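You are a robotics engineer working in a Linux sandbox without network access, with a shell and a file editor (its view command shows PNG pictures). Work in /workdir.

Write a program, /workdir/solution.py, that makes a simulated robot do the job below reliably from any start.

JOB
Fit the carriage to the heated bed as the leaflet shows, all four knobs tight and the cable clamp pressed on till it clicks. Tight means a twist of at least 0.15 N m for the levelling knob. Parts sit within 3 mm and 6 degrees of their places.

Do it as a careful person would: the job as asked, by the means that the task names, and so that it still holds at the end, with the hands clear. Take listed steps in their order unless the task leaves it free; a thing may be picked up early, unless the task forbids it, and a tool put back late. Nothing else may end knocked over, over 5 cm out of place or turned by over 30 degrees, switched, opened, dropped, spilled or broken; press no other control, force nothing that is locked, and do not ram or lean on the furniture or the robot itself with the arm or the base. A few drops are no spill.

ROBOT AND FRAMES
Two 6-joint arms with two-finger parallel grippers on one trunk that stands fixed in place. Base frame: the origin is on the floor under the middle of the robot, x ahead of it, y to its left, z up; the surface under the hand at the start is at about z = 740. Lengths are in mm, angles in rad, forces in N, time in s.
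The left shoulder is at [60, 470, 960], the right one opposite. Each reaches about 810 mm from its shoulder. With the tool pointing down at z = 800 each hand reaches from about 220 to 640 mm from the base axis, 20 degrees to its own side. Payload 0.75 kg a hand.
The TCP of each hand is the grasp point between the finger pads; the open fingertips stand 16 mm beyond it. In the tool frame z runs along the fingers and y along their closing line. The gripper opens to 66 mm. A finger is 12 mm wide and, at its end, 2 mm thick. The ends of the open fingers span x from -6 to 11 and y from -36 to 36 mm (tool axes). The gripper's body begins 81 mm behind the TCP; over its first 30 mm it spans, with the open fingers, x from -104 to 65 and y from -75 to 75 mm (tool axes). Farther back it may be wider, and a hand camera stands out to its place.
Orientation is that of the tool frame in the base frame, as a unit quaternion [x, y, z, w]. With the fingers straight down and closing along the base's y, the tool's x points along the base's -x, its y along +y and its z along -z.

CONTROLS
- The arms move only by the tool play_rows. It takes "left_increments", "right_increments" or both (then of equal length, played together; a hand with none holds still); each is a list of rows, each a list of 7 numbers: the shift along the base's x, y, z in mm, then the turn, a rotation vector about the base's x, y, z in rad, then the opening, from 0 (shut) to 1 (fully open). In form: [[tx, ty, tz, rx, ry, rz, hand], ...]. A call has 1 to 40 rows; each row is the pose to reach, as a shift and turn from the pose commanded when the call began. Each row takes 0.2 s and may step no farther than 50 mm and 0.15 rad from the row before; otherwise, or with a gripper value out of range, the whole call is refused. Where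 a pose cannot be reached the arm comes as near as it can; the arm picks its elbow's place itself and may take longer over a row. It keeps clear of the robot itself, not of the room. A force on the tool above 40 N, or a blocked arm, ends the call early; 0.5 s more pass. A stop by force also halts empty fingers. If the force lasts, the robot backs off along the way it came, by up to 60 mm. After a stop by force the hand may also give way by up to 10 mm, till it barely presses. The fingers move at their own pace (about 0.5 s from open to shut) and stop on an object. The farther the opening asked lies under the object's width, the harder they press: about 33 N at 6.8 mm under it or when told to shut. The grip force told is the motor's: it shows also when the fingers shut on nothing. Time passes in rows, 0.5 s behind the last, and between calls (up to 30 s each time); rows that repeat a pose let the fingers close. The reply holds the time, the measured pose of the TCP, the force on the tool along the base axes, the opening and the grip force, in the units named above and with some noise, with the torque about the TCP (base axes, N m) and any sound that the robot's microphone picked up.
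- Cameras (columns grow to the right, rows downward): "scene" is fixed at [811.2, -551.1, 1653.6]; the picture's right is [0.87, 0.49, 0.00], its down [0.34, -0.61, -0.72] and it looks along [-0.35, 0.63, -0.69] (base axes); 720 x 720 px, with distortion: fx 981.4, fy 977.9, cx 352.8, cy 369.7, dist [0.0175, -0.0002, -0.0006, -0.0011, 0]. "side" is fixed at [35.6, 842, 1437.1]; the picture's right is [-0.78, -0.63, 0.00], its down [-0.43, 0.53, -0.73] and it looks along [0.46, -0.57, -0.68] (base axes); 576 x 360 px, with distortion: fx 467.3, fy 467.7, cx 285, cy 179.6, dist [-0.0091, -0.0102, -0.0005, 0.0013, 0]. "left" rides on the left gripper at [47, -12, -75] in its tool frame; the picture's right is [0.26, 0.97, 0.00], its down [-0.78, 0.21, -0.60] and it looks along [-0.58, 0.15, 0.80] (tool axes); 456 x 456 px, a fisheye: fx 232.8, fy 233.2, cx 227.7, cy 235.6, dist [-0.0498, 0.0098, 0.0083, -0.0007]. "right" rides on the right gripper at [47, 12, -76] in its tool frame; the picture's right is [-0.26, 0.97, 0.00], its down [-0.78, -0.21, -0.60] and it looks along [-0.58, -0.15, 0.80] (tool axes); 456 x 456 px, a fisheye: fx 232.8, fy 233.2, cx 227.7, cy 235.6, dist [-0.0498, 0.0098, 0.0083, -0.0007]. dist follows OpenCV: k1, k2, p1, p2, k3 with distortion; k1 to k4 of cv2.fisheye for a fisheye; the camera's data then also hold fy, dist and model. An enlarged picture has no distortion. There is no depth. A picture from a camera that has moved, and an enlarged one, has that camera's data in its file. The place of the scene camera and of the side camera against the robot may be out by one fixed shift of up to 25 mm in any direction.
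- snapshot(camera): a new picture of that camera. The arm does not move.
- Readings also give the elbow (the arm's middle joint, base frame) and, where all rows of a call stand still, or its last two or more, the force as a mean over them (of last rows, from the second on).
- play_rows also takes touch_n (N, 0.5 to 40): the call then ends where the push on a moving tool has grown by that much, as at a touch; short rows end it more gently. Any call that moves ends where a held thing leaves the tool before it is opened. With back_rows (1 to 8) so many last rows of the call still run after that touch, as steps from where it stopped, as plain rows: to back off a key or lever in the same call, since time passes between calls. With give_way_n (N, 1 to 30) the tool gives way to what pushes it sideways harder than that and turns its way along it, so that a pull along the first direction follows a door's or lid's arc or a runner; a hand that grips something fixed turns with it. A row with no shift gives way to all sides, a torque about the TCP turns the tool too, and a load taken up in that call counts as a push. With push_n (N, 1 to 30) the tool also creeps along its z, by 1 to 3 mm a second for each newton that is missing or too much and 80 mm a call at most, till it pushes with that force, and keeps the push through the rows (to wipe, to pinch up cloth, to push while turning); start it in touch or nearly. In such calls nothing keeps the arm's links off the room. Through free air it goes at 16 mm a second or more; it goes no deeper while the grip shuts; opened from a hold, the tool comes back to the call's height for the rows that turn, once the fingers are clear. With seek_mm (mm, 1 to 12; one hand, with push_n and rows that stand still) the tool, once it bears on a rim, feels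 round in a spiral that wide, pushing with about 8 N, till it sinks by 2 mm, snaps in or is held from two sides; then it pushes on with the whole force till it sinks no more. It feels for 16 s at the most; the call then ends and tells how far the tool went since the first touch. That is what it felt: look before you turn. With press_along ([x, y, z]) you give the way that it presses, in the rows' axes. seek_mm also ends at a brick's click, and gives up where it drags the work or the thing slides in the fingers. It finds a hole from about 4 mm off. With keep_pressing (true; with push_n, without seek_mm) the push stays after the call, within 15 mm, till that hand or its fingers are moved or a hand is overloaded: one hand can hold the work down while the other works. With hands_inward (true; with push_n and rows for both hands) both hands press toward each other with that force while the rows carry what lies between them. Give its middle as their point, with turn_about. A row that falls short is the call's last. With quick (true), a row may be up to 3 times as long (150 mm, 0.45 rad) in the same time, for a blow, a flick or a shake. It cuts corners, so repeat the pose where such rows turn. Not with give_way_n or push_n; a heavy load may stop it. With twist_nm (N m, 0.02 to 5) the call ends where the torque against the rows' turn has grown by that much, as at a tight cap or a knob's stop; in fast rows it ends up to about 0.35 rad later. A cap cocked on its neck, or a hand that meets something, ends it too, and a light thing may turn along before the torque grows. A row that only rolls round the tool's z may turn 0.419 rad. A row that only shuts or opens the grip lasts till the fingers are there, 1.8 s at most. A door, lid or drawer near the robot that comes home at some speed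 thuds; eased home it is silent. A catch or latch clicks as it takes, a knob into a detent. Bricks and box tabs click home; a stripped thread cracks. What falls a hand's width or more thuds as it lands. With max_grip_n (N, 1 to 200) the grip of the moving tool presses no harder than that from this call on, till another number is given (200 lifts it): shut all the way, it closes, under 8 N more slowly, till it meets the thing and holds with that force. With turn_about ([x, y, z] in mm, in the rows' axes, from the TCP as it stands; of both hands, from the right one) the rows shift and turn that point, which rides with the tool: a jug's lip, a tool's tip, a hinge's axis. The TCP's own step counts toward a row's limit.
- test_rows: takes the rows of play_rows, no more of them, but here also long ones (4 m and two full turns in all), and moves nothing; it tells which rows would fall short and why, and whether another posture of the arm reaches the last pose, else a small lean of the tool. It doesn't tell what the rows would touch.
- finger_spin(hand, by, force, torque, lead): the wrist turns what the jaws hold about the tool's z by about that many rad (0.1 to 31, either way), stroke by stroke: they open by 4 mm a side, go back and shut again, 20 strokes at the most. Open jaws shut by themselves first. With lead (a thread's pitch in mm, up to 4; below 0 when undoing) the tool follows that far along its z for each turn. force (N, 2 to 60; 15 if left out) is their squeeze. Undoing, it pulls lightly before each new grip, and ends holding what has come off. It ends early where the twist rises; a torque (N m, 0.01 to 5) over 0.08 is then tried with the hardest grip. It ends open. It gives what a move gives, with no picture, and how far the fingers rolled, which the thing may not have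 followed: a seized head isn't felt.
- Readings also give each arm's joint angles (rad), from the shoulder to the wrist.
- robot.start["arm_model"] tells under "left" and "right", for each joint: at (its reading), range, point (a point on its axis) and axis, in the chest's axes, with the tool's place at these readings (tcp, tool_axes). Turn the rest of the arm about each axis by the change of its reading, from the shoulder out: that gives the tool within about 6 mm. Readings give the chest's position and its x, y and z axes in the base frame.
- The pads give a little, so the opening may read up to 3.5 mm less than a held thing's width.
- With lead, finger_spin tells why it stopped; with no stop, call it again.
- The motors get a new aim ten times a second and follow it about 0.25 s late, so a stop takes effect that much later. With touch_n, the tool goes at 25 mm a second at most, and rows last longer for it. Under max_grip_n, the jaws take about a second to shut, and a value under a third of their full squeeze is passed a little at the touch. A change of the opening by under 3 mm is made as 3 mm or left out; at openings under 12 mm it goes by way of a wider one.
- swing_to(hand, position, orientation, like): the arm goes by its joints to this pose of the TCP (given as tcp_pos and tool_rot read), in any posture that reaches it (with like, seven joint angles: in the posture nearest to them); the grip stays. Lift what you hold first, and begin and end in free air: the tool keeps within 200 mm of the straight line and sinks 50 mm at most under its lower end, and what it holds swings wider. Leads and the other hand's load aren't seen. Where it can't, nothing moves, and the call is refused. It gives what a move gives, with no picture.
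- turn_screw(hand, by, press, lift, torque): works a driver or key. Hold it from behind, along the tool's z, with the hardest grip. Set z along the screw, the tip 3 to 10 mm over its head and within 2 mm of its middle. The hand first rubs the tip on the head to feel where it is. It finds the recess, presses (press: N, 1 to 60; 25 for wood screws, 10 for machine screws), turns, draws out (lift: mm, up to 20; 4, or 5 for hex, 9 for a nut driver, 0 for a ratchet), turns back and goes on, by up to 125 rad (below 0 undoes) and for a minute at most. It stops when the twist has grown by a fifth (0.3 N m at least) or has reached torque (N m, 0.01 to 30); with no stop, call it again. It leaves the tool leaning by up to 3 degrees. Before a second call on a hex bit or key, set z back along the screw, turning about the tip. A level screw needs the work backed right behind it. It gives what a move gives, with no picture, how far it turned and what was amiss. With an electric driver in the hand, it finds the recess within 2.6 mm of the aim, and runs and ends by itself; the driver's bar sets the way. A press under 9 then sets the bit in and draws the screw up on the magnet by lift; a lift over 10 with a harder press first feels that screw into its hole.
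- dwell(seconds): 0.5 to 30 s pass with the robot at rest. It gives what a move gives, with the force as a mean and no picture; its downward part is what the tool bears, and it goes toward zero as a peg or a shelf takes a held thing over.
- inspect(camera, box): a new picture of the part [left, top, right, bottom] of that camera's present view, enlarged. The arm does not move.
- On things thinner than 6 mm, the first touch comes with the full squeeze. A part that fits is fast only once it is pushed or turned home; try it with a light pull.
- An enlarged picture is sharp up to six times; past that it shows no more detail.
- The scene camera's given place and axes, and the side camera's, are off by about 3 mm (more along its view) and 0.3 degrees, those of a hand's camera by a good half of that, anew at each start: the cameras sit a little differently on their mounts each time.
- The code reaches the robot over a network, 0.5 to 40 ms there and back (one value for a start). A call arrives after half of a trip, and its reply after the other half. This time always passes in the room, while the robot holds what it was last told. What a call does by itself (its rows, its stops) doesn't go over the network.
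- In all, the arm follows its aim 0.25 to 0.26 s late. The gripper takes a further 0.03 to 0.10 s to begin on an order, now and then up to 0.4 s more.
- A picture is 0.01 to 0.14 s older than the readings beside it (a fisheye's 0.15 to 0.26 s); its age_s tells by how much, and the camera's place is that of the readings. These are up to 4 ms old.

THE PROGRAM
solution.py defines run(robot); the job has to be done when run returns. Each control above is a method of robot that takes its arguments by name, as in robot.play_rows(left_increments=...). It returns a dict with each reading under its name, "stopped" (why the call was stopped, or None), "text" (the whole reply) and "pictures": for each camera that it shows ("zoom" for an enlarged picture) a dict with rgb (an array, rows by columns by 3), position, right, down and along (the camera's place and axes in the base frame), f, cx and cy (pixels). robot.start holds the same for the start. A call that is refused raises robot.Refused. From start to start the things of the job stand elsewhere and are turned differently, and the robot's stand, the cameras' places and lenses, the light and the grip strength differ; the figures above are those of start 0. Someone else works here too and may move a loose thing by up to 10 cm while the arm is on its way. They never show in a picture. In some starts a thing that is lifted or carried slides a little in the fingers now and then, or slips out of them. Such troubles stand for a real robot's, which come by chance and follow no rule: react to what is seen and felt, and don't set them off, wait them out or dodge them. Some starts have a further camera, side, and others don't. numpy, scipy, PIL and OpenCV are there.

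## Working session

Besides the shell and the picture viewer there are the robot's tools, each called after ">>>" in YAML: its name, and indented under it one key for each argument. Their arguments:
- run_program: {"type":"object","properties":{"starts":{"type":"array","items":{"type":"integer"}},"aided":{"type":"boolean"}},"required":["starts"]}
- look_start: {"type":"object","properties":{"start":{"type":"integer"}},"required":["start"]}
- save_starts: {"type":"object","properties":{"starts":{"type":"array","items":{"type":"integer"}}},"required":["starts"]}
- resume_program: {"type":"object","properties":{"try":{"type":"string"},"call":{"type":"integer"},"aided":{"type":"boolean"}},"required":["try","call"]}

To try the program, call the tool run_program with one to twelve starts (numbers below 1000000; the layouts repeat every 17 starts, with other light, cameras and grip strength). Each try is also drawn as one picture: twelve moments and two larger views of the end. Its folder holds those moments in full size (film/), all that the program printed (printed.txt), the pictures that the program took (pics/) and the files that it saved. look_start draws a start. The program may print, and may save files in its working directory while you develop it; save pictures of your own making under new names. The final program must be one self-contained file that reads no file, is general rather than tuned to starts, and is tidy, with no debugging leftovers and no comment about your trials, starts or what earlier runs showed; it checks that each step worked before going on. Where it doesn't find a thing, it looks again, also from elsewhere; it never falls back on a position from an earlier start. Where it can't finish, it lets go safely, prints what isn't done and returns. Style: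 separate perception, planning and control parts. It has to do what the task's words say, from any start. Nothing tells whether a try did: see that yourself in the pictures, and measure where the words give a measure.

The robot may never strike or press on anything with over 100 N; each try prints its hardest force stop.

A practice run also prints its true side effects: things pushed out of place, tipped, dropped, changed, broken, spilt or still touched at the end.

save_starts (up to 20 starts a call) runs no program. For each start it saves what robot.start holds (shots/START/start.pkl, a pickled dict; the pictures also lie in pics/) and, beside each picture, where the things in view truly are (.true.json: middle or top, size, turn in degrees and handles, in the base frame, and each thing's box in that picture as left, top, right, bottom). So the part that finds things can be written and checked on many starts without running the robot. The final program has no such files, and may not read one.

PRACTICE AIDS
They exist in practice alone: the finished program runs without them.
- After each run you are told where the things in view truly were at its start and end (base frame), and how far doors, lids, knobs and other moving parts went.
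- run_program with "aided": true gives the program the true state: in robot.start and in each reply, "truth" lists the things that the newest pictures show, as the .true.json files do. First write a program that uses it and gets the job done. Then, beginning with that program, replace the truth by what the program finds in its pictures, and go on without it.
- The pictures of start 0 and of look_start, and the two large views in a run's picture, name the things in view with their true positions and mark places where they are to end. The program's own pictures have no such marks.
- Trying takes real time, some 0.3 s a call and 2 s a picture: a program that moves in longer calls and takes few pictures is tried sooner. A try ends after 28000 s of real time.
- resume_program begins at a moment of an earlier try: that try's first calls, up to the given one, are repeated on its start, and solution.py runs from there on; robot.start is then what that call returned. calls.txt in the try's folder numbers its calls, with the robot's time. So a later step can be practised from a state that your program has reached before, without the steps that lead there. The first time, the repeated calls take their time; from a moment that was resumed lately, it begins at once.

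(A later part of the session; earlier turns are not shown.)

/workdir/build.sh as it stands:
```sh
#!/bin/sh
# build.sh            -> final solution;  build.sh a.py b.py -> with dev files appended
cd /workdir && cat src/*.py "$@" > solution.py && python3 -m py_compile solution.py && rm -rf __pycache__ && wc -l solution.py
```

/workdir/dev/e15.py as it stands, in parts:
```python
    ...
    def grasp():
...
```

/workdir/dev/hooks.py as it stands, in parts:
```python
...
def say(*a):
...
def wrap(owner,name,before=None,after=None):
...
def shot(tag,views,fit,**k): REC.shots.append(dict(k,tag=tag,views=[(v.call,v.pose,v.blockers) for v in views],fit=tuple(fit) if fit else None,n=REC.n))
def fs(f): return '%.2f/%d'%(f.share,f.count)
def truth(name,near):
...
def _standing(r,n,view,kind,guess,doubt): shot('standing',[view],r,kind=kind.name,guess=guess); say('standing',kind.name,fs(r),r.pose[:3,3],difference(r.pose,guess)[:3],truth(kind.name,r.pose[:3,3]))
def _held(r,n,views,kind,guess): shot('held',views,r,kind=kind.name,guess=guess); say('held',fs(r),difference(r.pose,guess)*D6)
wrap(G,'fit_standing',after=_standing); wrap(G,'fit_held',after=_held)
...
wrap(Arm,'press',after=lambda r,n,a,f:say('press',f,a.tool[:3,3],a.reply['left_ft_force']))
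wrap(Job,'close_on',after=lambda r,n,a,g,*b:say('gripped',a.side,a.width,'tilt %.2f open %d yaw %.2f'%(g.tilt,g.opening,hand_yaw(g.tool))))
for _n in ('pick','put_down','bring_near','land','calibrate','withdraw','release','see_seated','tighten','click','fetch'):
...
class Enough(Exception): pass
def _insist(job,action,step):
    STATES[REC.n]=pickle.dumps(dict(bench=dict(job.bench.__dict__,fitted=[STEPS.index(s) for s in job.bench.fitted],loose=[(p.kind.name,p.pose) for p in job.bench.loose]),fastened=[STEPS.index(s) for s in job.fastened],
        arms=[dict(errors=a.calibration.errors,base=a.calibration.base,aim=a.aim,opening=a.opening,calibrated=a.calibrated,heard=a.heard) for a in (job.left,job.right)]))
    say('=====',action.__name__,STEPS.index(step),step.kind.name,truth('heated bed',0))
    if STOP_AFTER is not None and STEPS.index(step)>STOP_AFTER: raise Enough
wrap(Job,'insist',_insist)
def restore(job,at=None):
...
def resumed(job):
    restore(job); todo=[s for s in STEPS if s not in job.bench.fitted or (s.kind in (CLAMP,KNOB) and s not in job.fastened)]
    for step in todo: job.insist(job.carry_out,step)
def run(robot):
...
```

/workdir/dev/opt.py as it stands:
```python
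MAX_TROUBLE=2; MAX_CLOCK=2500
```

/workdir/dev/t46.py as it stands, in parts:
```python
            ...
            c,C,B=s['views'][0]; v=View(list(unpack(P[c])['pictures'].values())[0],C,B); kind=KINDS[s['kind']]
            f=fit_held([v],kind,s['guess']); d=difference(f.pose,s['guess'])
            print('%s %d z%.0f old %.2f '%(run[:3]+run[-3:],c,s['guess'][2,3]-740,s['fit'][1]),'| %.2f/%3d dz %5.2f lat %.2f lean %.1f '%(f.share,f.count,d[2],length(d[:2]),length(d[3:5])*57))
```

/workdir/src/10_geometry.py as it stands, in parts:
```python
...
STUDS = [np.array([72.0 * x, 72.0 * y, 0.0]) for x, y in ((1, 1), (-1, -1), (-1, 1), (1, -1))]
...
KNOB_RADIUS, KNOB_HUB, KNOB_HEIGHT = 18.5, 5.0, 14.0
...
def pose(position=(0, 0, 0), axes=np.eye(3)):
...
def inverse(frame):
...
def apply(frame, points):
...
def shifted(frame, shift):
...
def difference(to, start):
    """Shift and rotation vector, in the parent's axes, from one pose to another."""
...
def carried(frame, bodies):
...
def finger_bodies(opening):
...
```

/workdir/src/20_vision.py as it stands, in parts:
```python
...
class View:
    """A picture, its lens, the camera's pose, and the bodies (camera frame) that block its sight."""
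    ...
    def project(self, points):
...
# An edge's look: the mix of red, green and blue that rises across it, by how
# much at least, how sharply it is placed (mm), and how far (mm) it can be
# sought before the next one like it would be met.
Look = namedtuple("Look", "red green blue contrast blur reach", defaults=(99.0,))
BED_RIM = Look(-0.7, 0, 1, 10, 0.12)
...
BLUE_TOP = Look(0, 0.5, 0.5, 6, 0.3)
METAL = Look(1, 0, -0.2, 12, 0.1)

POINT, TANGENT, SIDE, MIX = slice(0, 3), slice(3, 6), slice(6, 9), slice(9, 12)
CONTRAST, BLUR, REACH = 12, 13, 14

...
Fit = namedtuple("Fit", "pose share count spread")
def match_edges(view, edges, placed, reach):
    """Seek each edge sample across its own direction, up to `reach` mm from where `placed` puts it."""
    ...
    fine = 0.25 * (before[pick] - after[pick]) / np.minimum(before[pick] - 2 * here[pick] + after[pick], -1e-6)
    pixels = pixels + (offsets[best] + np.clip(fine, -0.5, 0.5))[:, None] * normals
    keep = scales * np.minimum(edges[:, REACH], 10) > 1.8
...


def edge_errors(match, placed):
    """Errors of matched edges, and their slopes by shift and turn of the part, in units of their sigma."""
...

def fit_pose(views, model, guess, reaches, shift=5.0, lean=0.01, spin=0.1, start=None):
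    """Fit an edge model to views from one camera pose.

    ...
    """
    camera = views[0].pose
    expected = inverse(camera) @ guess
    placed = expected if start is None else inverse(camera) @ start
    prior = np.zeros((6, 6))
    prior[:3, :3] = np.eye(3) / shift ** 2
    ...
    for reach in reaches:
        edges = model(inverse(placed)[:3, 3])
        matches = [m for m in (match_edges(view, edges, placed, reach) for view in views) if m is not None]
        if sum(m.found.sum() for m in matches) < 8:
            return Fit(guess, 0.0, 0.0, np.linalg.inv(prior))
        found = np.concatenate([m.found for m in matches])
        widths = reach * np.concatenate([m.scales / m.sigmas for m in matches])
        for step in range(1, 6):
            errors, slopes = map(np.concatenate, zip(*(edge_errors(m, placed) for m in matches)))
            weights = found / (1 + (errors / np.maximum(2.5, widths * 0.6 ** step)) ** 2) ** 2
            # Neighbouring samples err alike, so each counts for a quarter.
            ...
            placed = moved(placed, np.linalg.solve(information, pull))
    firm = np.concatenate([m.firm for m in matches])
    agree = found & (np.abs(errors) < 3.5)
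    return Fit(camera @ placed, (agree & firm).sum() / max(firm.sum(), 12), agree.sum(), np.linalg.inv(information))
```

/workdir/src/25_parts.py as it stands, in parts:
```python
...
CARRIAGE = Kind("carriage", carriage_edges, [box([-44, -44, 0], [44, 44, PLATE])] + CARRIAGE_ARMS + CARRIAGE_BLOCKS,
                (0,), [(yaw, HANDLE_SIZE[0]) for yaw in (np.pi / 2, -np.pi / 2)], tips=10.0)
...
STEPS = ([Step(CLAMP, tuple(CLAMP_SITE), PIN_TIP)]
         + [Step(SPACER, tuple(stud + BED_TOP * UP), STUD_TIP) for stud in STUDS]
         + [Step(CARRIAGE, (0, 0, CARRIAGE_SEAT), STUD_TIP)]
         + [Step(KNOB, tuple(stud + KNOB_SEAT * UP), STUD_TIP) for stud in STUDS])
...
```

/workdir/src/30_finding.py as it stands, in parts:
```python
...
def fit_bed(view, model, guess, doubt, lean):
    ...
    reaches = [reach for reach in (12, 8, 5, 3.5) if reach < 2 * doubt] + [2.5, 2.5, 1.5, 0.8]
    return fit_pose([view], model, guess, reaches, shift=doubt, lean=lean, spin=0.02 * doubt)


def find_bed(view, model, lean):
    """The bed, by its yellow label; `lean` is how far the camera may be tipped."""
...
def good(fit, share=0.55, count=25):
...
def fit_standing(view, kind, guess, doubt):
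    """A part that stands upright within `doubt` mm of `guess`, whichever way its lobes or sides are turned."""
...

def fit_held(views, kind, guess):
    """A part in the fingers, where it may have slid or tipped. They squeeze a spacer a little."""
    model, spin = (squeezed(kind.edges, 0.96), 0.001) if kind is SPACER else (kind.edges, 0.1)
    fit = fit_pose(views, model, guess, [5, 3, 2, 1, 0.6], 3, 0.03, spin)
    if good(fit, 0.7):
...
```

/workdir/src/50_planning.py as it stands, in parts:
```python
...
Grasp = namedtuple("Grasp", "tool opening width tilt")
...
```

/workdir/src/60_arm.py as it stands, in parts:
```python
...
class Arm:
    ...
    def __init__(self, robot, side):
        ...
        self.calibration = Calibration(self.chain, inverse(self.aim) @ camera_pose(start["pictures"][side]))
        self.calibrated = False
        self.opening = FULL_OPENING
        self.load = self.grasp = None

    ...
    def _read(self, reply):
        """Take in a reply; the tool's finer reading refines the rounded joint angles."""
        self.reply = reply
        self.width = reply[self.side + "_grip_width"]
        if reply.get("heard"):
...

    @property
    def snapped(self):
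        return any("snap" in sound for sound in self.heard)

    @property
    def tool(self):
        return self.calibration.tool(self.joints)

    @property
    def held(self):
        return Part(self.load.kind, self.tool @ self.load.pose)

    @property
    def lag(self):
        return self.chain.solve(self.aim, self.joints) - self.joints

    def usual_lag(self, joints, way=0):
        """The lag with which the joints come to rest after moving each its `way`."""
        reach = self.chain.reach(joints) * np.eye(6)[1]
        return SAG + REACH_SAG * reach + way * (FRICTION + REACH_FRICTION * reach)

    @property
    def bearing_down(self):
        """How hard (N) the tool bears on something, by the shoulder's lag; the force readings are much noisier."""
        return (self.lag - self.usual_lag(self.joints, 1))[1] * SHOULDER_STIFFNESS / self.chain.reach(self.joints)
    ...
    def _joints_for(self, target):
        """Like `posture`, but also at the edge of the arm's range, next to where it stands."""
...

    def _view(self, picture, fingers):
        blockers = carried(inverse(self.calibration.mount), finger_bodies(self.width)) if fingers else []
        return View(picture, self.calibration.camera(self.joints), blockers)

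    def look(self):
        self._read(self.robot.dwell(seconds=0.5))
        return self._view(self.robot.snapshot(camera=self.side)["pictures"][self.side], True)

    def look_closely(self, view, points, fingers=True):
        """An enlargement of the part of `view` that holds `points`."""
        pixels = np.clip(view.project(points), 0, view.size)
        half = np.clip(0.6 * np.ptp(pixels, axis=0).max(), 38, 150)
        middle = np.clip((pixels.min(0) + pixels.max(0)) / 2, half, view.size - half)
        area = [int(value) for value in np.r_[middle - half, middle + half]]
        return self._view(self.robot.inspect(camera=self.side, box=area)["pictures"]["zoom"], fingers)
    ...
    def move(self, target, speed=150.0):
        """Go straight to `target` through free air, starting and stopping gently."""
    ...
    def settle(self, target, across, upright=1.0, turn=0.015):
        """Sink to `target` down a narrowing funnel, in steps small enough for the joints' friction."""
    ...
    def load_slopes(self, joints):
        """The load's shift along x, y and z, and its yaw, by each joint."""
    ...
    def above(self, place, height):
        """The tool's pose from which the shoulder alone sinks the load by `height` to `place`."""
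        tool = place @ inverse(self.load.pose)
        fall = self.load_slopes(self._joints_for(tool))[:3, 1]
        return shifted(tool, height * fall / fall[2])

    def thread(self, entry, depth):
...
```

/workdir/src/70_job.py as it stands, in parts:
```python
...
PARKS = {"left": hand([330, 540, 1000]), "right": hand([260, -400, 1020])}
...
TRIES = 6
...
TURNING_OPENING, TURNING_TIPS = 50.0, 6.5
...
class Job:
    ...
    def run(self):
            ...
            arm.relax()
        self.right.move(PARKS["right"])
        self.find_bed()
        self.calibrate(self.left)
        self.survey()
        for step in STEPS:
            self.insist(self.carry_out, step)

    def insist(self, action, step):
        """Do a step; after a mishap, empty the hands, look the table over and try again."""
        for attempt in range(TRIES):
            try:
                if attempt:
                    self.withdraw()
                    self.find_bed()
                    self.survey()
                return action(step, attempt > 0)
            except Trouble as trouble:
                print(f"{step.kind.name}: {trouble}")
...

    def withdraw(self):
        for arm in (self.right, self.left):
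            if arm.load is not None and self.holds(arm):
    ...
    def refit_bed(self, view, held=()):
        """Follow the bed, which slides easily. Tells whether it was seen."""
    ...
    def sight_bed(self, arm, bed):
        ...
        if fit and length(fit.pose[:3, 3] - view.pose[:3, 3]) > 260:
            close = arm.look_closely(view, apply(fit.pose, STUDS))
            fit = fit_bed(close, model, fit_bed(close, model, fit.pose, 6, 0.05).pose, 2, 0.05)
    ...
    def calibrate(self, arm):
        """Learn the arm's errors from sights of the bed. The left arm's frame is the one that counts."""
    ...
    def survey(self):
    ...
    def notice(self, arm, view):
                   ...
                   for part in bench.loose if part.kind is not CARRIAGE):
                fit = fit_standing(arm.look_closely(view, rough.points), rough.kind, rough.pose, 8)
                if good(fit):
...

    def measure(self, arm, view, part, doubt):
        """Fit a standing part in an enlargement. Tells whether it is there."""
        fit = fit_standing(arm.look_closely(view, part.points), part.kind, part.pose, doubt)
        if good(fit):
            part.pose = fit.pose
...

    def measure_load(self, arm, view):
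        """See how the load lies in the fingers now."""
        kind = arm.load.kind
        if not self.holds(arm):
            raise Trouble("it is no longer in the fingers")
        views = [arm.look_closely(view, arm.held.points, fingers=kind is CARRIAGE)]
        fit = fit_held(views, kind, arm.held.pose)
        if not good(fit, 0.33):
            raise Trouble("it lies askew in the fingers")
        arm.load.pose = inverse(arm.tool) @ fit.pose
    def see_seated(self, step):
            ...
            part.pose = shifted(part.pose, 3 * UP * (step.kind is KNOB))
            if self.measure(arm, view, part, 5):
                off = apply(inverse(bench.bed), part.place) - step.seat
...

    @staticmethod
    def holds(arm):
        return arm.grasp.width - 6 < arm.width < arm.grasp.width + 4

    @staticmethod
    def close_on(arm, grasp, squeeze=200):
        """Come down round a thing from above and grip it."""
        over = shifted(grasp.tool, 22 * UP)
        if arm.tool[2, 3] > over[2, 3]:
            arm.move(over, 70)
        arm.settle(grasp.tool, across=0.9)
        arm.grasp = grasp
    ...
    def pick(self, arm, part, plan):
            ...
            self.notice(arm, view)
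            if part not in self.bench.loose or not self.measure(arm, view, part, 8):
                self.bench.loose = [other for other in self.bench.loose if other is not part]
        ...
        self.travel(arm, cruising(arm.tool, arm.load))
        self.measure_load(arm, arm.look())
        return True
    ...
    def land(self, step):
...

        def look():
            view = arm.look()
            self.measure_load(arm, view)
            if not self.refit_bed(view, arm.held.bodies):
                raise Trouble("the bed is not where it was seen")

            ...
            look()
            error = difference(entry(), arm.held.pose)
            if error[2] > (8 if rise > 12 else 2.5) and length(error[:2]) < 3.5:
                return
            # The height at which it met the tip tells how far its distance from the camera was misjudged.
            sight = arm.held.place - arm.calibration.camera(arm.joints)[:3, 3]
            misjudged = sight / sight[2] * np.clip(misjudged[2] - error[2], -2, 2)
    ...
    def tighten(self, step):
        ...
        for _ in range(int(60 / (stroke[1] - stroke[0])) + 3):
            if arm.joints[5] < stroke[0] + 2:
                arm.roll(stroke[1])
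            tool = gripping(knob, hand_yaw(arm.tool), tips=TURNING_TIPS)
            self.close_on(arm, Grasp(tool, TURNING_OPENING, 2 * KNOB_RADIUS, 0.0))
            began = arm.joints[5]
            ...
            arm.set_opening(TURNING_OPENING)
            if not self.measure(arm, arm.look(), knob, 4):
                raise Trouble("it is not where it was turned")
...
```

```bash
cd /workdir && python3 - <<'E'
def edit(p,*pairs):
    s=open(p).read()
    for a,b in pairs:
        assert s.count(a)==1,(p,a,s.count(a))
        s=s.replace(a,b)
    open(p,'w').write(s)
edit('src/20_vision.py',
('''# much at least, how sharply it is placed (mm), and how far (mm) it can be
# sought before the next one like it would be met.
Look = namedtuple("Look", "red green blue contrast blur reach", defaults=(99.0,))''',
'''# much at least, how sharply it is placed (mm), how far (mm) it can be sought
# before the next one like it would be met, and how far (pixels) glare spills over it.
Look = namedtuple("Look", "red green blue contrast blur reach spill", defaults=(99.0, 0.0))'''),
("METAL = Look(1, 0, -0.2, 12, 0.1)","METAL = Look(1, 0, -0.2, 12, 0.1, spill=0.26)"),
("CONTRAST, BLUR, REACH = 12, 13, 14","CONTRAST, BLUR, REACH, SPILL = 12, 13, 14, 15"),
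("np.clip(fine, -0.5, 0.5))[:, None]","np.clip(fine, -0.5, 0.5) + edges[:, SPILL])[:, None]"),
("def fit_pose(views, model,","def fit_pose(view, model,"),
('"""Fit an edge model to views from one camera pose.','"""Fit an edge model to a view.'),
('''    camera = views[0].pose
    expected = inverse(camera) @ guess
    placed = expected if start is None else inverse(camera) @ start
''','''    expected = inverse(view.pose) @ guess
    placed = expected if start is None else inverse(view.pose) @ start
'''),
('''        edges = model(inverse(placed)[:3, 3])
        matches = [m for m in (match_edges(view, edges, placed, reach) for view in views) if m is not None]
        if sum(m.found.sum() for m in matches) < 8:
            return Fit(guess, 0.0, 0.0, np.linalg.inv(prior))
        found = np.concatenate([m.found for m in matches])
        widths = reach * np.concatenate([m.scales / m.sigmas for m in matches])
        for step in range(1, 6):
            errors, slopes = map(np.concatenate, zip(*(edge_errors(m, placed) for m in matches)))
            weights = found / (1''','''        match = match_edges(view, model(inverse(placed)[:3, 3]), placed, reach)
        if match is None or match.found.sum() < 8:
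            return Fit(guess, 0.0, 0.0, np.linalg.inv(prior))
        widths = reach * match.scales / match.sigmas
        for step in range(1, 6):
            errors, slopes = edge_errors(match, placed)
            weights = match.found / (1'''),
('''    firm = np.concatenate([m.firm for m in matches])
    agree = found & (np.abs(errors) < 3.5)
    return Fit(camera @ placed, (agree & firm).sum() / max(firm.sum(), 12), agree.sum(), np.linalg.inv(information))''',
'''    agree = match.found & (np.abs(errors) < 3.5)
    share = (agree & match.firm).sum() / max(match.firm.sum(), 12)
    return Fit(view.pose @ placed, share, agree.sum(), np.linalg.inv(information))'''))
s=open('src/30_finding.py').read().replace("fit_pose([view],","fit_pose(view,").replace("fit_pose(views,","fit_pose(view,").replace("def fit_held(views,","def fit_held(view,")
open('src/30_finding.py','w').write(s)
edit('src/30_finding.py',
("    fit = fit_pose(view, model, guess, [5, 3, 2, 1, 0.6], 3, 0.03, spin)","    fit = fit_pose(view, model, guess, [5, 3, 2, 1, 0.6], 3, 0.008 if kind is CARRIAGE else 0.03, spin)"))
edit('src/60_arm.py',
('''        self.calibrated = False
''','''        self.calibrated = False
        self.lens = View(start["pictures"][side], np.eye(4))
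'''),
('''        self.reply = reply
''','''        self.reply, self.rested = reply, False
'''),
('''    def _view(self, picture, fingers):
        blockers = carried(inverse(self.calibration.mount), finger_bodies(self.width)) if fingers else []
        return View(picture, self.calibration.camera(self.joints), blockers)

    def look(self):
        self._read(self.robot.dwell(seconds=0.5))
        return self._view(self.robot.snapshot(camera=self.side)["pictures"][self.side], True)

    def look_closely(self, view, points, fingers=True):
        """An enlargement of the part of `view` that holds `points`."""
        pixels = np.clip(view.project(points), 0, view.size)
        half = np.clip(0.6 * np.ptp(pixels, axis=0).max(), 38, 150)
        middle = np.clip((pixels.min(0) + pixels.max(0)) / 2, half, view.size - half)
''','''    @property
    def camera(self):
        return self.calibration.camera(self.joints)

    def _rest(self):
        if not self.rested:
            self._read(self.robot.dwell(seconds=0.5))
        self.rested = True

    def _view(self, picture, fingers):
        blockers = carried(inverse(self.calibration.mount), finger_bodies(self.width)) if fingers else []
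        return View(picture, self.camera, blockers)

    def look(self):
        self._rest()
        return self._view(self.robot.snapshot(camera=self.side)["pictures"][self.side], True)

    def look_closely(self, points, fingers=True):
        """An enlargement of the part of the picture that holds `points`."""
        self._rest()
        pixels = np.clip(self.lens.pixels(apply(inverse(self.camera), points)), 0, self.lens.size)
        half = np.clip(0.6 * np.ptp(pixels, axis=0).max(), 38, 150)
        middle = np.clip((pixels.min(0) + pixels.max(0)) / 2, half, self.lens.size - half)
'''),
('''        tool = place @ inverse(self.load.pose)
        fall = self.load_slopes(self._joints_for(tool))[:3, 1]
        return shifted(tool, height * fall / fall[2])
''','''        joints = self._joints_for(place @ inverse(self.load.pose))
        return self.calibration.tool(joints + np.eye(6)[1] * height / self.load_slopes(joints)[2, 1])
'''))
edit('src/70_job.py',
('''        self.right.move(PARKS["right"])
        self.find_bed()
        self.calibrate(self.left)
        self.survey()
        for step in STEPS:
            self.insist(self.carry_out, step)

    def insist(self, action, step):
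        """Do a step; after a mishap, empty the hands, look the table over and try again."""
        for attempt in range(TRIES):
            try:
                if attempt:
                    self.withdraw()
                    self.find_bed()
                    self.survey()
                return action(step, attempt > 0)
''','''        for step in STEPS:
            self.insist(step)

    def insist(self, step):
        """Do a step; after a mishap, get ready anew and try again."""
        for attempt in range(TRIES):
            try:
                if attempt or not self.left.calibrated:
                    self.get_ready()
                return self.carry_out(step, attempt > 0)
'''),
('''    def withdraw(self):
''','''    def get_ready(self):
        """Empty the hands, and look the table over."""
        self.withdraw()
        self.find_bed()
        if not self.left.calibrated:
            self.calibrate(self.left)
        self.survey()

    def withdraw(self):
'''),
("arm.look_closely(view, apply(fit.pose, STUDS))","arm.look_closely(apply(fit.pose, STUDS))"),
("arm.look_closely(view, rough.points)","arm.look_closely(rough.points)"),
('''    def measure(self, arm, view, part, doubt):
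        """Fit a standing part in an enlargement. Tells whether it is there."""
        fit = fit_standing(arm.look_closely(view, part.points), part.kind, part.pose, doubt)
''','''    @staticmethod
    def look_at(arm, part, fingers=True):
        return arm.look() if part.kind is CARRIAGE else arm.look_closely(part.points, fingers)

    def measure(self, arm, part, doubt):
        """Place a standing part exactly. Tells whether it is there."""
        fit = fit_standing(self.look_at(arm, part), part.kind, part.pose, doubt)
'''),
('''    def measure_load(self, arm, view):
        """See how the load lies in the fingers now."""
        kind = arm.load.kind
''','''    def measure_load(self, arm, share=0.4):
        """See how the load lies in the fingers now."""
'''),
('''        views = [arm.look_closely(view, arm.held.points, fingers=kind is CARRIAGE)]
        fit = fit_held(views, kind, arm.held.pose)
        if not good(fit, 0.33):
''','''        fit = fit_held(self.look_at(arm, arm.held, fingers=False), arm.load.kind, arm.held.pose)
        if not good(fit, share, 20):
'''),
("if self.measure(arm, view, part, 5):","if self.measure(arm, part, 5):"),
("not self.measure(arm, view, part, 8)","not self.measure(arm, part, 8)"),
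("self.measure_load(arm, arm.look())","self.measure_load(arm)"),
('''        def look():
            view = arm.look()
            self.measure_load(arm, view)
            if not self.refit_bed(view, arm.held.bodies):
''','''        def look(share=0.4):
            self.measure_load(arm, share)
            if not self.refit_bed(arm.look(), arm.held.bodies):
'''),
('''            look()
            error = difference(entry(), arm.held.pose)''','''            look(share=0.2)
            error = difference(entry(), arm.held.pose)'''),
("arm.calibration.camera(arm.joints)[:3, 3]","arm.camera[:3, 3]"),
("self.measure(arm, arm.look(), knob, 4)","self.measure(arm, knob, 4)"),
("def close_on(arm, grasp, squeeze=200):","def close_on(arm, grasp, squeeze=200, within=0.9):"),
("arm.settle(grasp.tool, across=0.9)","arm.settle(grasp.tool, across=within, upright=within)"),
("Grasp(tool, TURNING_OPENING, 2 * KNOB_RADIUS, 0.0))","Grasp(tool, TURNING_OPENING, 2 * KNOB_RADIUS, 0.0), within=1.4)"),
("if arm.joints[5] < stroke[0] + 2:","if arm.joints[5] < stroke[0] + 1.2:"),
)
edit('dev/hooks.py',
("def _held(r,n,views,kind,guess): shot('held',views,r,kind=kind.name,guess=guess); say('held',fs(r),difference(r.pose,guess)*D6)","def _held(r,n,view,kind,guess): shot('held',[view],r,kind=kind.name,guess=guess); say('held',fs(r),difference(r.pose,guess)*D6,truth(kind.name,r.pose[:3,3]) if kind is CARRIAGE else '')"),
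("def _insist(job,action,step):","def _insist(job,step,again):"),
("say('=====',action.__name__,","say('=====','again' if again else '',"),
("wrap(Job,'insist',_insist)","wrap(Job,'carry_out',_insist)"),
("job.insist(job.carry_out,step)","job.insist(step)"))
E
cat > dev/edit.py <<'E'
def edit(p,*pairs):
    s=open(p).read()
    for a,b in pairs:
        assert s.count(a)==1,(p,a,s.count(a))
        s=s.replace(a,b)
    open(p,'w').write(s)
def between(p,a,b):
    s=open(p).read(); i=s.index(a); return s[i:s.index(b,i)]
E
grep -n "look()" src/70_job.py | head -30; python3 -m pyflakes --version
```

```text
67:            view = arm.look()
90:        view, model = arm.look(), self.bench.bed_edges
102:        for target in plan_sights(arm, arm.look(), bed, 10):
124:            views.append(arm.look())
156:        return arm.look() if part.kind is CARRIAGE else arm.look_closely(part.points, fingers)
184:            view = arm.look()
231:            view = arm.look()
327:            if not self.refit_bed(arm.look(), arm.held.bodies):
335:            look()
337:            look()
python3.13: No module named pyflakes
```

```bash
cd /workdir && echo "MAX_TROUBLE=3; MAX_CLOCK=2300" > dev/opt.py; ./build.sh dev/hooks.py dev/opt.py; sed -i 's/fit_held(\[v\]/fit_held(v/' dev/t46.py; python3 dev/t46.py "cable clamp" 030_start18 | head -3
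```

```text
1814 solution.py
030t18 138 z61 old 0.62  | 0.62/ 72 dz -1.72 lat 4.89 lean 0.6 
030t18 178 z60 old 0.94  | 0.94/101 dz -0.51 lat 0.41 lean 0.7 
030t18 182 z78 old 0.99  | 0.99/107 dz  0.13 lat 0.07 lean 0.7 
```

>>> run_program:
  starts: [34,36,37,38]
  aided: true

```text
start 34: the program ran to its end; ended at 911 s after 804 calls; force stops 0; side effects: hb knob0 is still touched; picture: runs/032_start34/film.png
truly, at the start (base frame, mm): heated bed middle [503.0, 302.0, 758.0], turned -94.0 degrees; bed carriage middle [386.0, 532.0, 752.0], turned -99.0 degrees; silicone spacer middle [313.0, 166.0, 749.0], turned -112.0 degrees; silicone spacer middle [434.0, -3.0, 749.0], turned -124.0 degrees; silicone spacer middle [320.0, 82.0, 749.0], turned -88.0 degrees; silicone spacer middle [449.0, -89.0, 749.0], turned -85.0 degrees; cable clamp middle [488.0, -34.0, 747.0], turned -107.0 degrees; levelling knob middle [412.0, 145.0, 747.0], turned -99.0 degrees; levelling knob middle [445.0, 56.0, 747.0], turned -111.0 degrees; levelling knob middle [580.0, 148.0, 747.0], turned -74.0 degrees; levelling knob middle [564.0, 17.0, 747.0], turned -63.0 degrees; display module middle [390.0, -680.0, 763.0], turned -90.0 degrees; casing fan middle [390.0, -764.0, 764.0], turned -90.0 degrees; controller casing middle [490.0, -530.0, 769.0], turned -90.0 degrees; plug-in relay middle [370.0, -390.0, 751.0], turned -90.0 degrees; main board middle [490.0, -370.0, 752.0], turned -90.0 degrees
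truly, at the end (base frame, mm): heated bed middle [504.0, 301.0, 758.0], turned -94.0 degrees; bed carriage middle [491.0, 302.0, 773.0], turned -94.0 degrees; silicone spacer middle [558.0, 225.0, 752.0], turned -161.0 degrees; silicone spacer middle [568.0, 369.0, 752.0], turned 5.0 degrees; silicone spacer middle [424.0, 379.0, 752.0], turned 65.0 degrees; silicone spacer middle [414.0, 236.0, 752.0], turned 134.0 degrees; cable clamp middle [569.0, 297.0, 750.0], turned -95.0 degrees; levelling knob middle [558.0, 225.0, 777.0], turned -139.0 degrees; levelling knob middle [445.0, 56.0, 747.0], turned -111.0 degrees; levelling knob middle [580.0, 148.0, 747.0], turned -74.0 degrees; levelling knob middle [564.0, 17.0, 747.0], turned -63.0 degrees; leaflet middle [739.0, 163.0, 873.0], turned -93.0 degrees; plug-in relay middle [370.0, -390.0, 751.0], turned -90.0 degrees; plug-in relay middle [370.0, -335.0, 751.0], turned -90.0 degrees; terminal block middle [370.0, -280.0, 750.0], turned -90.0 degrees; main board middle [490.0, -370.0, 752.0], turned -90.0 degrees
cable clamp: it lies askew in the fingers
Traceback (most recent call last):
  File "solution.py", line 1808, in run
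    try: _run(REC)
         ~~~~^^^^^
  File "solution.py", line 1697, in run
    action()
    ~~~~~~^^
  File "solution.py", line 1307, in run
    self.insist(step)
    ~~~~~~~~~~~^^^^^^
  File "solution.py", line 1315, in insist
    return self.carry_out(step, attempt > 0)
           ~~~~~~~~~~~~~~^^^^^^^^^^^^^^^^^^^
  File "solution.py", line 1738, in new
    try: r=old(*a,**k)
           ~~~^^^^^^^^
  File "solution.py", line 1585, in carry_out
    (self.click if step.kind is CLAMP else self.tighten)(step)
    ~~~~~~~~~~~~~~~~~~~~~~~~~~~~~~~~~~~~~~~~~~~~~~~~~~~~^^^^^^
  File "solution.py", line 1738, in new
    try: r=old(*a,**k)
           ~~~^^^^^^^^
  File "solution.py", line 1682, in tighten
    self.close_on(arm, Grasp(tool, TURNING_OPENING, 2 * KNOB_RADIUS, 0.0), within=1.4)
    ~~~~~~~~~~~~~^^^^^^^^^^^^^^^^^^^^^^^^^^^^^^^^^^^^^^^^^^^^^^^^^^^^^^^^^^^^^^^^^^^^^
  File "solution.py", line 1744, in new
    if after: after(r,REC.n-n,*a,**k)
              ~~~~~^^^^^^^^^^^^^^^^^^
TypeError: <lambda>() got an unexpected keyword argument 'within'
calls 804 real 1142 s

start 36: the program ran to its end; ended at 961 s after 750 calls; force stops 0; side effects: hb knob0 is still touched; picture: runs/032_start36/film.png
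truly, at the start (base frame, mm): heated bed middle [410.0, 269.0, 758.0], turned -92.0 degrees; bed carriage middle [421.0, 550.0, 752.0], turned -75.0 degrees; silicone spacer middle [341.0, 150.0, 749.0], turned -68.0 degrees; silicone spacer middle [353.0, 63.0, 749.0], turned -104.0 degrees; silicone spacer middle [309.0, 3.0, 749.0], turned -120.0 degrees; silicone spacer middle [459.0, -66.0, 749.0], turned -113.0 degrees; cable clamp middle [554.0, -46.0, 747.0], turned -123.0 degrees; levelling knob middle [413.0, 95.0, 747.0], turned -101.0 degrees; levelling knob middle [422.0, 15.0, 747.0], turned -81.0 degrees; levelling knob middle [577.0, 227.0, 747.0], turned -90.0 degrees; levelling knob middle [518.0, 79.0, 747.0], turned -77.0 degrees; leaflet middle [750.0, 186.0, 873.0], turned -81.0 degrees; terminal block middle [370.0, -280.0, 750.0], turned -90.0 degrees; plug-in relay middle [370.0, -335.0, 751.0], turned -90.0 degrees
truly, at the end (base frame, mm): heated bed middle [412.0, 268.0, 758.0], turned -92.0 degrees; bed carriage middle [399.0, 269.0, 773.0], turned -92.0 degrees; silicone spacer middle [468.0, 194.0, 752.0], turned -117.0 degrees; silicone spacer middle [329.0, 343.0, 752.0], turned 65.0 degrees; silicone spacer middle [472.0, 338.0, 752.0], turned 156.0 degrees; silicone spacer middle [325.0, 199.0, 752.0], turned 155.0 degrees; cable clamp middle [477.0, 266.0, 750.0], turned -92.0 degrees; levelling knob middle [468.0, 195.0, 777.0], turned -152.0 degrees; levelling knob middle [422.0, 15.0, 747.0], turned -81.0 degrees; levelling knob middle [577.0, 227.0, 747.0], turned -90.0 degrees; levelling knob middle [518.0, 79.0, 747.0], turned -77.0 degrees; leaflet middle [750.0, 186.0, 873.0], turned -81.0 degrees; plug-in relay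 middle [370.0, -390.0, 751.0], turned -90.0 degrees; plug-in relay middle [370.0, -335.0, 751.0], turned -90.0 degrees; terminal block middle [370.0, -280.0, 750.0], turned -90.0 degrees; controller casing middle [490.0, -530.0, 769.0], turned -90.0 degrees
Traceback (most recent call last):
  File "solution.py", line 1808, in run
    try: _run(REC)
         ~~~~^^^^^
  File "solution.py", line 1697, in run
    action()
    ~~~~~~^^
  File "solution.py", line 1307, in run
    self.insist(step)
    ~~~~~~~~~~~^^^^^^
  File "solution.py", line 1315, in insist
    return self.carry_out(step, attempt > 0)
           ~~~~~~~~~~~~~~^^^^^^^^^^^^^^^^^^^
  File "solution.py", line 1738, in new
    try: r=old(*a,**k)
           ~~~^^^^^^^^
  File "solution.py", line 1585, in carry_out
    (self.click if step.kind is CLAMP else self.tighten)(step)
    ~~~~~~~~~~~~~~~~~~~~~~~~~~~~~~~~~~~~~~~~~~~~~~~~~~~~^^^^^^
  File "solution.py", line 1738, in new
    try: r=old(*a,**k)
           ~~~^^^^^^^^
  File "solution.py", line 1682, in tighten
    self.close_on(arm, Grasp(tool, TURNING_OPENING, 2 * KNOB_RADIUS, 0.0), within=1.4)
    ~~~~~~~~~~~~~^^^^^^^^^^^^^^^^^^^^^^^^^^^^^^^^^^^^^^^^^^^^^^^^^^^^^^^^^^^^^^^^^^^^^
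  File "solution.py", line 1744, in new
    if after: after(r,REC.n-n,*a,**k)
              ~~~~~^^^^^^^^^^^^^^^^^^
TypeError: <lambda>() got an unexpected keyword argument 'within'
calls 750 real 1113 s

start 37: the program ran to its end; ended at 1062 s after 760 calls; force stops 0; side effects: none; picture: runs/032_start37/film.png
truly, at the start (base frame, mm): heated bed middle [470.0, 287.0, 758.0], turned -89.0 degrees; bed carriage middle [452.0, 516.0, 752.0], turned -127.0 degrees; silicone spacer middle [467.0, 120.0, 749.0], turned -54.0 degrees; silicone spacer middle [387.0, 44.0, 749.0], turned -123.0 degrees; silicone spacer middle [367.0, -11.0, 749.0], turned -107.0 degrees; silicone spacer middle [371.0, -87.0, 749.0], turned -106.0 degrees; cable clamp middle [459.0, -89.0, 747.0], turned -71.0 degrees; levelling knob middle [411.0, 119.0, 747.0], turned -103.0 degrees; levelling knob middle [446.0, 32.0, 747.0], turned -94.0 degrees; levelling knob middle [533.0, 123.0, 747.0], turned -61.0 degrees; levelling knob middle [576.0, 36.0, 747.0], turned -70.0 degrees; terminal block middle [370.0, -280.0, 750.0], turned -90.0 degrees; plug-in relay middle [370.0, -335.0, 751.0], turned -90.0 degrees; leaflet middle [736.0, 351.0, 873.0], turned -98.0 degrees
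truly, at the end (base frame, mm): heated bed middle [469.0, 287.0, 758.0], turned -90.0 degrees; bed carriage middle [452.0, 516.0, 752.0], turned -127.0 degrees; silicone spacer middle [384.0, 359.0, 752.0], turned 113.0 degrees; silicone spacer middle [529.0, 215.0, 752.0], turned -153.0 degrees; silicone spacer middle [528.0, 359.0, 752.0], turned 160.0 degrees; silicone spacer middle [385.0, 214.0, 769.0], turned 21.0 degrees; cable clamp middle [534.0, 287.0, 750.0], turned -90.0 degrees; levelling knob middle [411.0, 119.0, 747.0], turned -103.0 degrees; levelling knob middle [446.0, 32.0, 747.0], turned -94.0 degrees; levelling knob middle [533.0, 123.0, 747.0], turned -61.0 degrees; levelling knob middle [576.0, 36.0, 747.0], turned -70.0 degrees; plug-in relay middle [370.0, -390.0, 751.0], turned -90.0 degrees; leaflet middle [736.0, 351.0, 873.0], turned -98.0 degrees; plug-in relay middle [370.0, -335.0, 751.0], turned -90.0 degrees; terminal block middle [370.0, -280.0, 750.0], turned -90.0 degrees; controller casing middle [490.0, -530.0, 769.0], turned -90.0 degrees
spacer: it cannot be fitted as it is held
spacer: it did not stay on
spacer: none is to be seen
calls 760 real 1143 s

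start 38: the program ran to its end; ended at 850 s after 761 calls; force stops 0; side effects: hb knob0 is still touched; picture: runs/032_start38/film.png
truly, at the start (base frame, mm): heated bed middle [456.0, 311.0, 758.0], turned -88.0 degrees; bed carriage middle [420.0, 532.0, 752.0], turned -95.0 degrees; silicone spacer middle [342.0, 135.0, 749.0], turned -110.0 degrees; silicone spacer middle [386.0, 85.0, 749.0], turned -102.0 degrees; silicone spacer middle [314.0, 52.0, 749.0], turned -105.0 degrees; silicone spacer middle [379.0, -49.0, 749.0], turned -78.0 degrees; cable clamp middle [463.0, -22.0, 747.0], turned -76.0 degrees; levelling knob middle [438.0, 138.0, 747.0], turned -92.0 degrees; levelling knob middle [457.0, 63.0, 747.0], turned -87.0 degrees; levelling knob middle [531.0, 146.0, 747.0], turned -114.0 degrees; levelling knob middle [526.0, 42.0, 747.0], turned -91.0 degrees; terminal block middle [370.0, -280.0, 750.0], turned -90.0 degrees; plug-in relay middle [370.0, -335.0, 751.0], turned -90.0 degrees; plug-in relay middle [370.0, -390.0, 751.0], turned -90.0 degrees; main board middle [490.0, -370.0, 752.0], turned -90.0 degrees
truly, at the end (base frame, mm): heated bed middle [455.0, 312.0, 758.0], turned -87.0 degrees; bed carriage middle [442.0, 311.0, 773.0], turned -87.0 degrees; silicone spacer middle [518.0, 243.0, 752.0], turned -156.0 degrees; silicone spacer middle [510.0, 387.0, 752.0], turned 160.0 degrees; silicone spacer middle [367.0, 379.0, 752.0], turned 60.0 degrees; silicone spacer middle [375.0, 236.0, 752.0], turned -156.0 degrees; cable clamp middle [520.0, 315.0, 750.0], turned -87.0 degrees; levelling knob middle [518.0, 243.0, 777.0], turned -133.0 degrees; levelling knob middle [457.0, 63.0,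 747.0], turned -87.0 degrees; levelling knob middle [531.0, 146.0, 747.0], turned -114.0 degrees; levelling knob middle [526.0, 42.0, 747.0], turned -91.0 degrees; leaflet middle [744.0, 220.0, 873.0], turned -83.0 degrees; plug-in relay middle [370.0, -390.0, 751.0], turned -90.0 degrees; terminal block middle [370.0, -280.0, 750.0], turned -90.0 degrees; main board middle [490.0, -370.0, 752.0], turned -90.0 degrees; controller casing middle [490.0, -530.0, 769.0], turned -90.0 degrees
Traceback (most recent call last):
  File "solution.py", line 1808, in run
    try: _run(REC)
         ~~~~^^^^^
  File "solution.py", line 1697, in run
    action()
    ~~~~~~^^
  File "solution.py", line 1307, in run
    self.insist(step)
    ~~~~~~~~~~~^^^^^^
  File "solution.py", line 1315, in insist
    return self.carry_out(step, attempt > 0)
           ~~~~~~~~~~~~~~^^^^^^^^^^^^^^^^^^^
  File "solution.py", line 1738, in new
    try: r=old(*a,**k)
           ~~~^^^^^^^^
  File "solution.py", line 1585, in carry_out
    (self.click if step.kind is CLAMP else self.tighten)(step)
    ~~~~~~~~~~~~~~~~~~~~~~~~~~~~~~~~~~~~~~~~~~~~~~~~~~~~^^^^^^
  File "solution.py", line 1738, in new
    try: r=old(*a,**k)
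           ~~~^^^^^^^^
  File "solution.py", line 1682, in tighten
    self.close_on(arm, Grasp(tool, TURNING_OPENING, 2 * KNOB_RADIUS, 0.0), within=1.4)
    ~~~~~~~~~~~~~^^^^^^^^^^^^^^^^^^^^^^^^^^^^^^^^^^^^^^^^^^^^^^^^^^^^^^^^^^^^^^^^^^^^^
  File "solution.py", line 1744, in new
    if after: after(r,REC.n-n,*a,**k)
              ~~~~~^^^^^^^^^^^^^^^^^^
TypeError: <lambda>() got an unexpected keyword argument 'within'
calls 761 real 1045 s
```

```bash
cd /workdir && sed -i "s/after=lambda r,n,a,g,\*b:say('gripped'/after=lambda r,n,a,g,*b,**k:say('gripped'/" dev/hooks.py; grep -vE "sight |standing" runs/032_start34/trace.txt | cut -c1-170 | awk -F'[][ ]' '$2<330' ; echo; grep -vE "sight " runs/032_start37/trace.txt | cut -c1-170 | awk -F'[][ ]' '$2>520'
```

```text
[2 2]withdraw
[6 12]calibrate left
[39 85]survey
[58 113]known riage(379,528) clamp(476,-40) pacer(421,-8) pacer(435,-95) knob(401,140) knob(433,51) knob(569,141) knob(551,10) pacer(308,77) pacer(302,161) leaflet 641
[58 113]===== 0 cable clamp T(503,302,758 y-94 t0)
[58 113] fetch
[58 113]  bring_near [476.05 -40.7 741.45]
[59 122]   calibrate right
[102 175]   pick right [476.05 -40.7 741.45]
[115 195]     settle 7 [ 0.07 0.75 -0.28]
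[116 196]    gripped right 15.5 tilt 0.20 open 31 yaw 1.27
[119 199]    held 0.36/42 [-0.69 -1.18 2.92 -0.87 -0.84 0.35]
[119 199]    TROUBLE in pick it lies askew in the fingers
[119 199]withdraw
[119 199] put_down right
[137 219]  lower 16 end [-1.71 -3.46 0.14 -0.36 0.28 -0.49 6.12]
[137 219]  release right
[144 236]bed True 1.00/316 [-0.06 -0.08 -0.95 -0.16 -0.24 0.11]
[144 236]survey
[153 254]known riage(379,528) pacer(421,-8) pacer(435,-95) knob(401,140) knob(433,51) knob(569,141) knob(551,10) pacer(308,77) pacer(302,161) clamp(366,13) leaflet 842
[153 254]===== again 0 cable clamp T(503,302,758 y-94 t0)
[153 254] see_seated
[154 254]  bed True 1.00/200 [-1.32 -2.45 3.48 -0.7 -0.12 -0.27]
[158 261]  bed True 1.00/733 [ 1.06 2.39 -2.44 1.03 0.1 0.19]
[158 261] fetch
[158 261]  pick left [366.71 13.46 740. ]
[168 274]    settle 5 [ 0.06 0.18 -0.77]
[169 276]   gripped left 35.3 tilt 0.00 open 51 yaw -0.30
[172 278]   held 0.98/106 [ 0.48 -0.09 -0.1 -0.37 -0.79 -0.12]
[172 278] land
[175 284]  held 0.97/105 [-0.12 0.04 -2.06 -0.76 2.26 -0.66]
[176 284]  bed True 1.00/702 [ 0.06 0.25 -0.04 -0.06 0.13 0.04]
[184 296]  settle 8 [-0.93 0.68 1.9 ]
[186 297]  held 0.99/107 [-0.05 -0.11 0.02 -0.71 0.48 -0.36]
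[187 297]  bed True 1.00/516 [-0.1 -0. 0.22 -0.06 -0.25 0.02]
[200 307]  thread 13 end [ 1.11 -0.31 4.86 0.58 -0.72 0.26 -0.55] at entry [-0. 0.46 0.18 0.17]
[206 312]  lower 6 end [ 1.06 -0.6 0.05 0.47 -0.99 0.35 3.86]
[208 313]  held 0.99/107 [-0.12 -0.01 0.11 0.47 0.4 0.26]
[209 313]  bed True 1.00/481 [-0.94 0.38 0.05 -0.01 -0.02 0.22]
[209 313] release left
[212 317] see_seated
[214 318]  bed True 1.00/665 [-0.08 0.2 0.1 0.13 0.1 -0.02]
[215 318] click
[216 320]  see_seated
[218 321]   bed True 1.00/676 [-0.14 -0.42 -0.01 -0.04 0.02 0.04]
[226 329]  settle 5 [ 0.23 -0.1 -0.55]
[227 330]  press 1 [557.62 291.35 777.14] [0.6, 0.5, 4.2]
[228 330]  press 2 [557.51 291.35 776.87] [-0.4, 0.7, 7.8]
[229 331]  press 4 [557.72 291.3 776.61] [0.5, -0.7, 12.3]
[230 332]  press 8 [557.62 291.39 776.34] [12.8, -4.2, 13.9]
[231 333]   ! swing_to {'hand': 'left', 'position': [558.4007916477024, 296.7512017417719, 757.6207737137205], 'orientation': [0.04359438501887693, 0.9989376984950111, 0.
[231 333]  press 12 [557.79 291.59 775.41] [11.6, -4.3, 17.6]
[235 338]  see_seated
[237 339]   bed True 1.00/687 [ 0.07 0.24 -0.21 0.01 -0.01 0.02]
[238 339]===== 1 spacer T(502,302,758 y-94 t0)
[238 339] fetch
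[238 339]  pick left [302.36 161.13 741.53]
[252 357]    settle 8 [-0.08 -0.31 0.01]
[253 358]   gripped left 13.6 tilt 0.00 open 31 yaw -0.05
[256 361]   held 0.76/84 [ 0.43 -0.05 -0.31 -0.34 -0.25 0. ]
[256 361] land
[259 369]  held 0.66/73 [ 0.08 0.08 -2.26 0.84 0.35 0.02]
[260 369]  bed True 0.85/482 [ 0.04 -0.2 -0.5 -0.08 0.32 -0.14]
[263 373]  settle 3 [0.43 0.64 0.27]
[265 374]  held 0.65/71 [ 0.03 -0.04 -0.12 0.01 0.02 0. ]
[266 374]  bed True 0.87/434 [ 0.04 -0.08 0.5 -0.03 0.03 -0.02]
[299 399]  thread 33 end [ 1.08 -0.76 5.34 0.2 -0.6 -0.27 -0.45] at entry [-0.28 -0.01 -0.26 -0.05]
[312 411]  lower 13 end [-0.42 0.15 0.31 0.1 -0.8 -0.29 2.26]
[314 412]  held 0.53/58 [-0.76 0.42 1.97 -0.91 -0.91 0.01]
[315 412]  bed True 0.96/298 [ 0.36 -0.1 0.12 -0.03 -0. 0.08]
[315 412] release left
[318 416] see_seated
[320 417]  bed True 0.84/490 [-0.32 -0.29 -0.02 0.01 -0. 0.05]
[321 417]===== 2 spacer T(502,302,758 y-94 t0)
[321 417] fetch
[321 417]  pick left [308.75 77.45 742.82]

[523 644]  lower 11 end [ 2.12 -0.08 -1.57 0.32 -0.1 0.66 7.67]
[523 644]  release left
[530 658]bed True 0.98/278 [ 0.13 4.33 -2.59 -0.52 -0.16 -0.63]
[530 658]survey
[539 676]known riage(446,529) knob(413,127) knob(451,44) knob(536,135) knob(581,48) pacer(317,220) leaflet 626
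[539 676]===== again 4 spacer T(469,288,758 y-90 t0)
[539 676] see_seated
[540 676]  bed True 0.78/169 [ 0.7 -2.12 5.05 -0.62 -0.5 -0.27]
[540 676] fetch
[540 676]  pick left [317.88 220.08 740. ]
[544 682]   standing spacer 1.00/109 [316.8 218.35 742.48] [-1.08 -1.73 2.48] T(316,210,749 y157 t0)
[556 696]    settle 11 [-0.21 0.78 -1.77]
[557 698]   gripped left 13.8 tilt 0.00 open 31 yaw -0.27
[560 701]   held 0.75/83 [ 1.13 -0.09 -0.62 -0.93 0.46 0. ]
[560 701] land
[563 709]  held 0.81/89 [ 0.02 -0.14 -0.05 -0.32 -0.04 -0.01]
[564 709]  bed True 0.91/626 [-2.38 -0.96 -2.49 0.86 0.74 0.15]
[568 714]  settle 4 [-0.05 1.29 0.12]
[570 715]  held 0.81/89 [ 0. -0.04 -0.02 -0.09 -0.05 -0. ]
[571 715]  bed True 0.93/585 [ 0.01 0.04 -0.11 0.01 0.04 -0.01]
[595 733]  thread 24 end [ 1.32 -0.5 4.86 -0.3 -0.43 0.02 -0.17] at entry [ 0.18 -0.11 0.06 -0.53]
[603 740]  lower 8 end [ -1.44 1.26 -13.22 0.06 0.04 0.33 6.12]
[605 741]  held 0.72/79 [-0.62 -0.14 4.01 -0.96 0.47 -0. ]
[606 741]  bed True 0.95/471 [ 0.57 -1.13 -0.17 -0.24 0.16 0.3 ]
[606 741] release left
[609 745] see_seated
[611 746]  bed True 0.88/622 [ 0.27 0.24 0.44 0.14 -0.1 0.13]
[612 746]  standing spacer 0.23/25 [386.13 223.23 745.04] [-0.29 -0.22 -0.11] T(385,214,769 y21 t1)
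[615 754]  bed True 0.94/462 [ 0.1 0.94 0.59 -0.33 0.01 -0.07]
[616 754]  standing spacer 0.33/36 [385.74 223.69 746.14] [-0.69 -0.8 -0.04] T(385,214,769 y21 t1)
[619 759]  bed True 0.96/571 [-0.23 0. -0.09 -0.23 0. -0.07]
[620 759]  standing spacer 0.32/35 [385.78 223.46 745.49] [-0.33 -1.12 -0.89] T(385,214,769 y21 t1)
[623 767]  bed True 0.95/699 [ 0.23 -0.47 -0.09 0.6 0.1 0.14]
[624 767]  standing spacer 0.35/38 [386.02 223.63 744.89] [-0.5 -0.29 -0.75] T(385,214,769 y21 t1)
[624 767] TROUBLE in carry_out it did not stay on
[624 767]withdraw
[627 774]bed True 0.95/302 [ 1.25 2.76 -3.25 -0.23 -0.47 0.1 ]
[627 774]survey
[652 834]known riage(446,529) knob(413,127) knob(451,44) knob(536,135) knob(581,48) leaflet 623
[652 834]===== again 4 spacer T(469,287,758 y-90 t0)
[652 834] see_seated
[653 834]  bed False 0.92/51 [-2.69 0.2 -4.13 0.19 0.49 -0.51]
[654 834]  standing spacer 0.00/0 [387.88 226.56 742.1 ] [0. 0. 0.] T(385,214,769 y21 t1)
[657 840]  bed True 0.95/452 [-1.53 -2.39 2.81 -0.1 0.46 -0.23]
[658 840]  standing spacer 0.32/35 [385.25 223.72 745.89] [-0.83 -0.73 0.28] T(385,214,769 y21 t1)
[661 845]  bed True 0.96/576 [-0.34 0.15 0.35 -0.23 -0.05 0.02]
[662 845]  standing spacer 0.32/35 [385.34 223.59 745.19] [-0.43 -1. -1.01] T(385,214,769 y21 t1)
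[665 854]  bed True 0.94/691 [ 0.73 -0.33 0.03 0.52 0.07 0.09]
[666 854]  standing spacer 0.35/38 [386.2 223.78 744.77] [-0.41 -0.34 -0.88] T(385,214,769 y21 t1)
[666 854] fetch
[666 854]  survey
[691 914]  known riage(446,529) knob(413,127) knob(451,44) knob(536,135) knob(581,48) leaflet 620
[691 914]  TROUBLE in fetch none is to be seen
[691 914]withdraw
[694 921]bed True 0.96/303 [ 0.85 2.49 -3.29 0.03 -0.4 0.13]
[694 921]survey
[704 938]  standing knob 0.10/23 [383.1 349.27 748.51] [-1.51 -6.91 8.51] T(411,119,747 y-103 t0)
[711 953]  standing knob 0.09/21 [522.01 363.87 739.21] [-1.95 4.67 -0.79] T(533,123,747 y-61 t0)
[721 981]known riage(446,529) knob(413,127) knob(451,44) knob(536,135) knob(581,48) leaflet 621
[721 981]===== again 4 spacer T(469,287,758 y-90 t0)
[721 981] see_seated
[722 981]  bed False 0.94/56 [-2.76 0.1 -2.96 0.04 0.39 -0.32]
[723 981]  standing spacer 0.00/0 [387.6 226.45 741.83] [0. 0. 0.] T(385,214,769 y21 t1)
[726 988]  bed True 0.96/450 [-0.9 -2.32 3.09 -0.4 0.3 -0.22]
[727 988]  standing spacer 0.32/35 [385.61 223.68 746.11] [-0.83 -0.73 0.31] T(385,214,769 y21 t1)
[730 993]  bed True 0.96/575 [-0.39 -0.2 0.08 -0.18 -0.03 -0.09]
[731 993]  standing spacer 0.32/35 [385.54 223.42 744.58] [-0.39 -0.92 -1.49] T(385,214,769 y21 t1)
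[734 1001]  bed True 0.94/699 [ 0.66 -0.21 0.28 0.53 0.16 0.17]
[735 1001]  standing spacer 0.35/38 [386.38 223.54 744.69] [-0.44 -0.34 -1.18] T(385,214,769 y21 t1)
[735 1001] fetch
[735 1001]  survey
[760 1062]  known riage(446,529) knob(413,127) knob(451,44) knob(536,135) knob(581,48) leaflet 620
[760 1062]  TROUBLE in fetch none is to be seen
```

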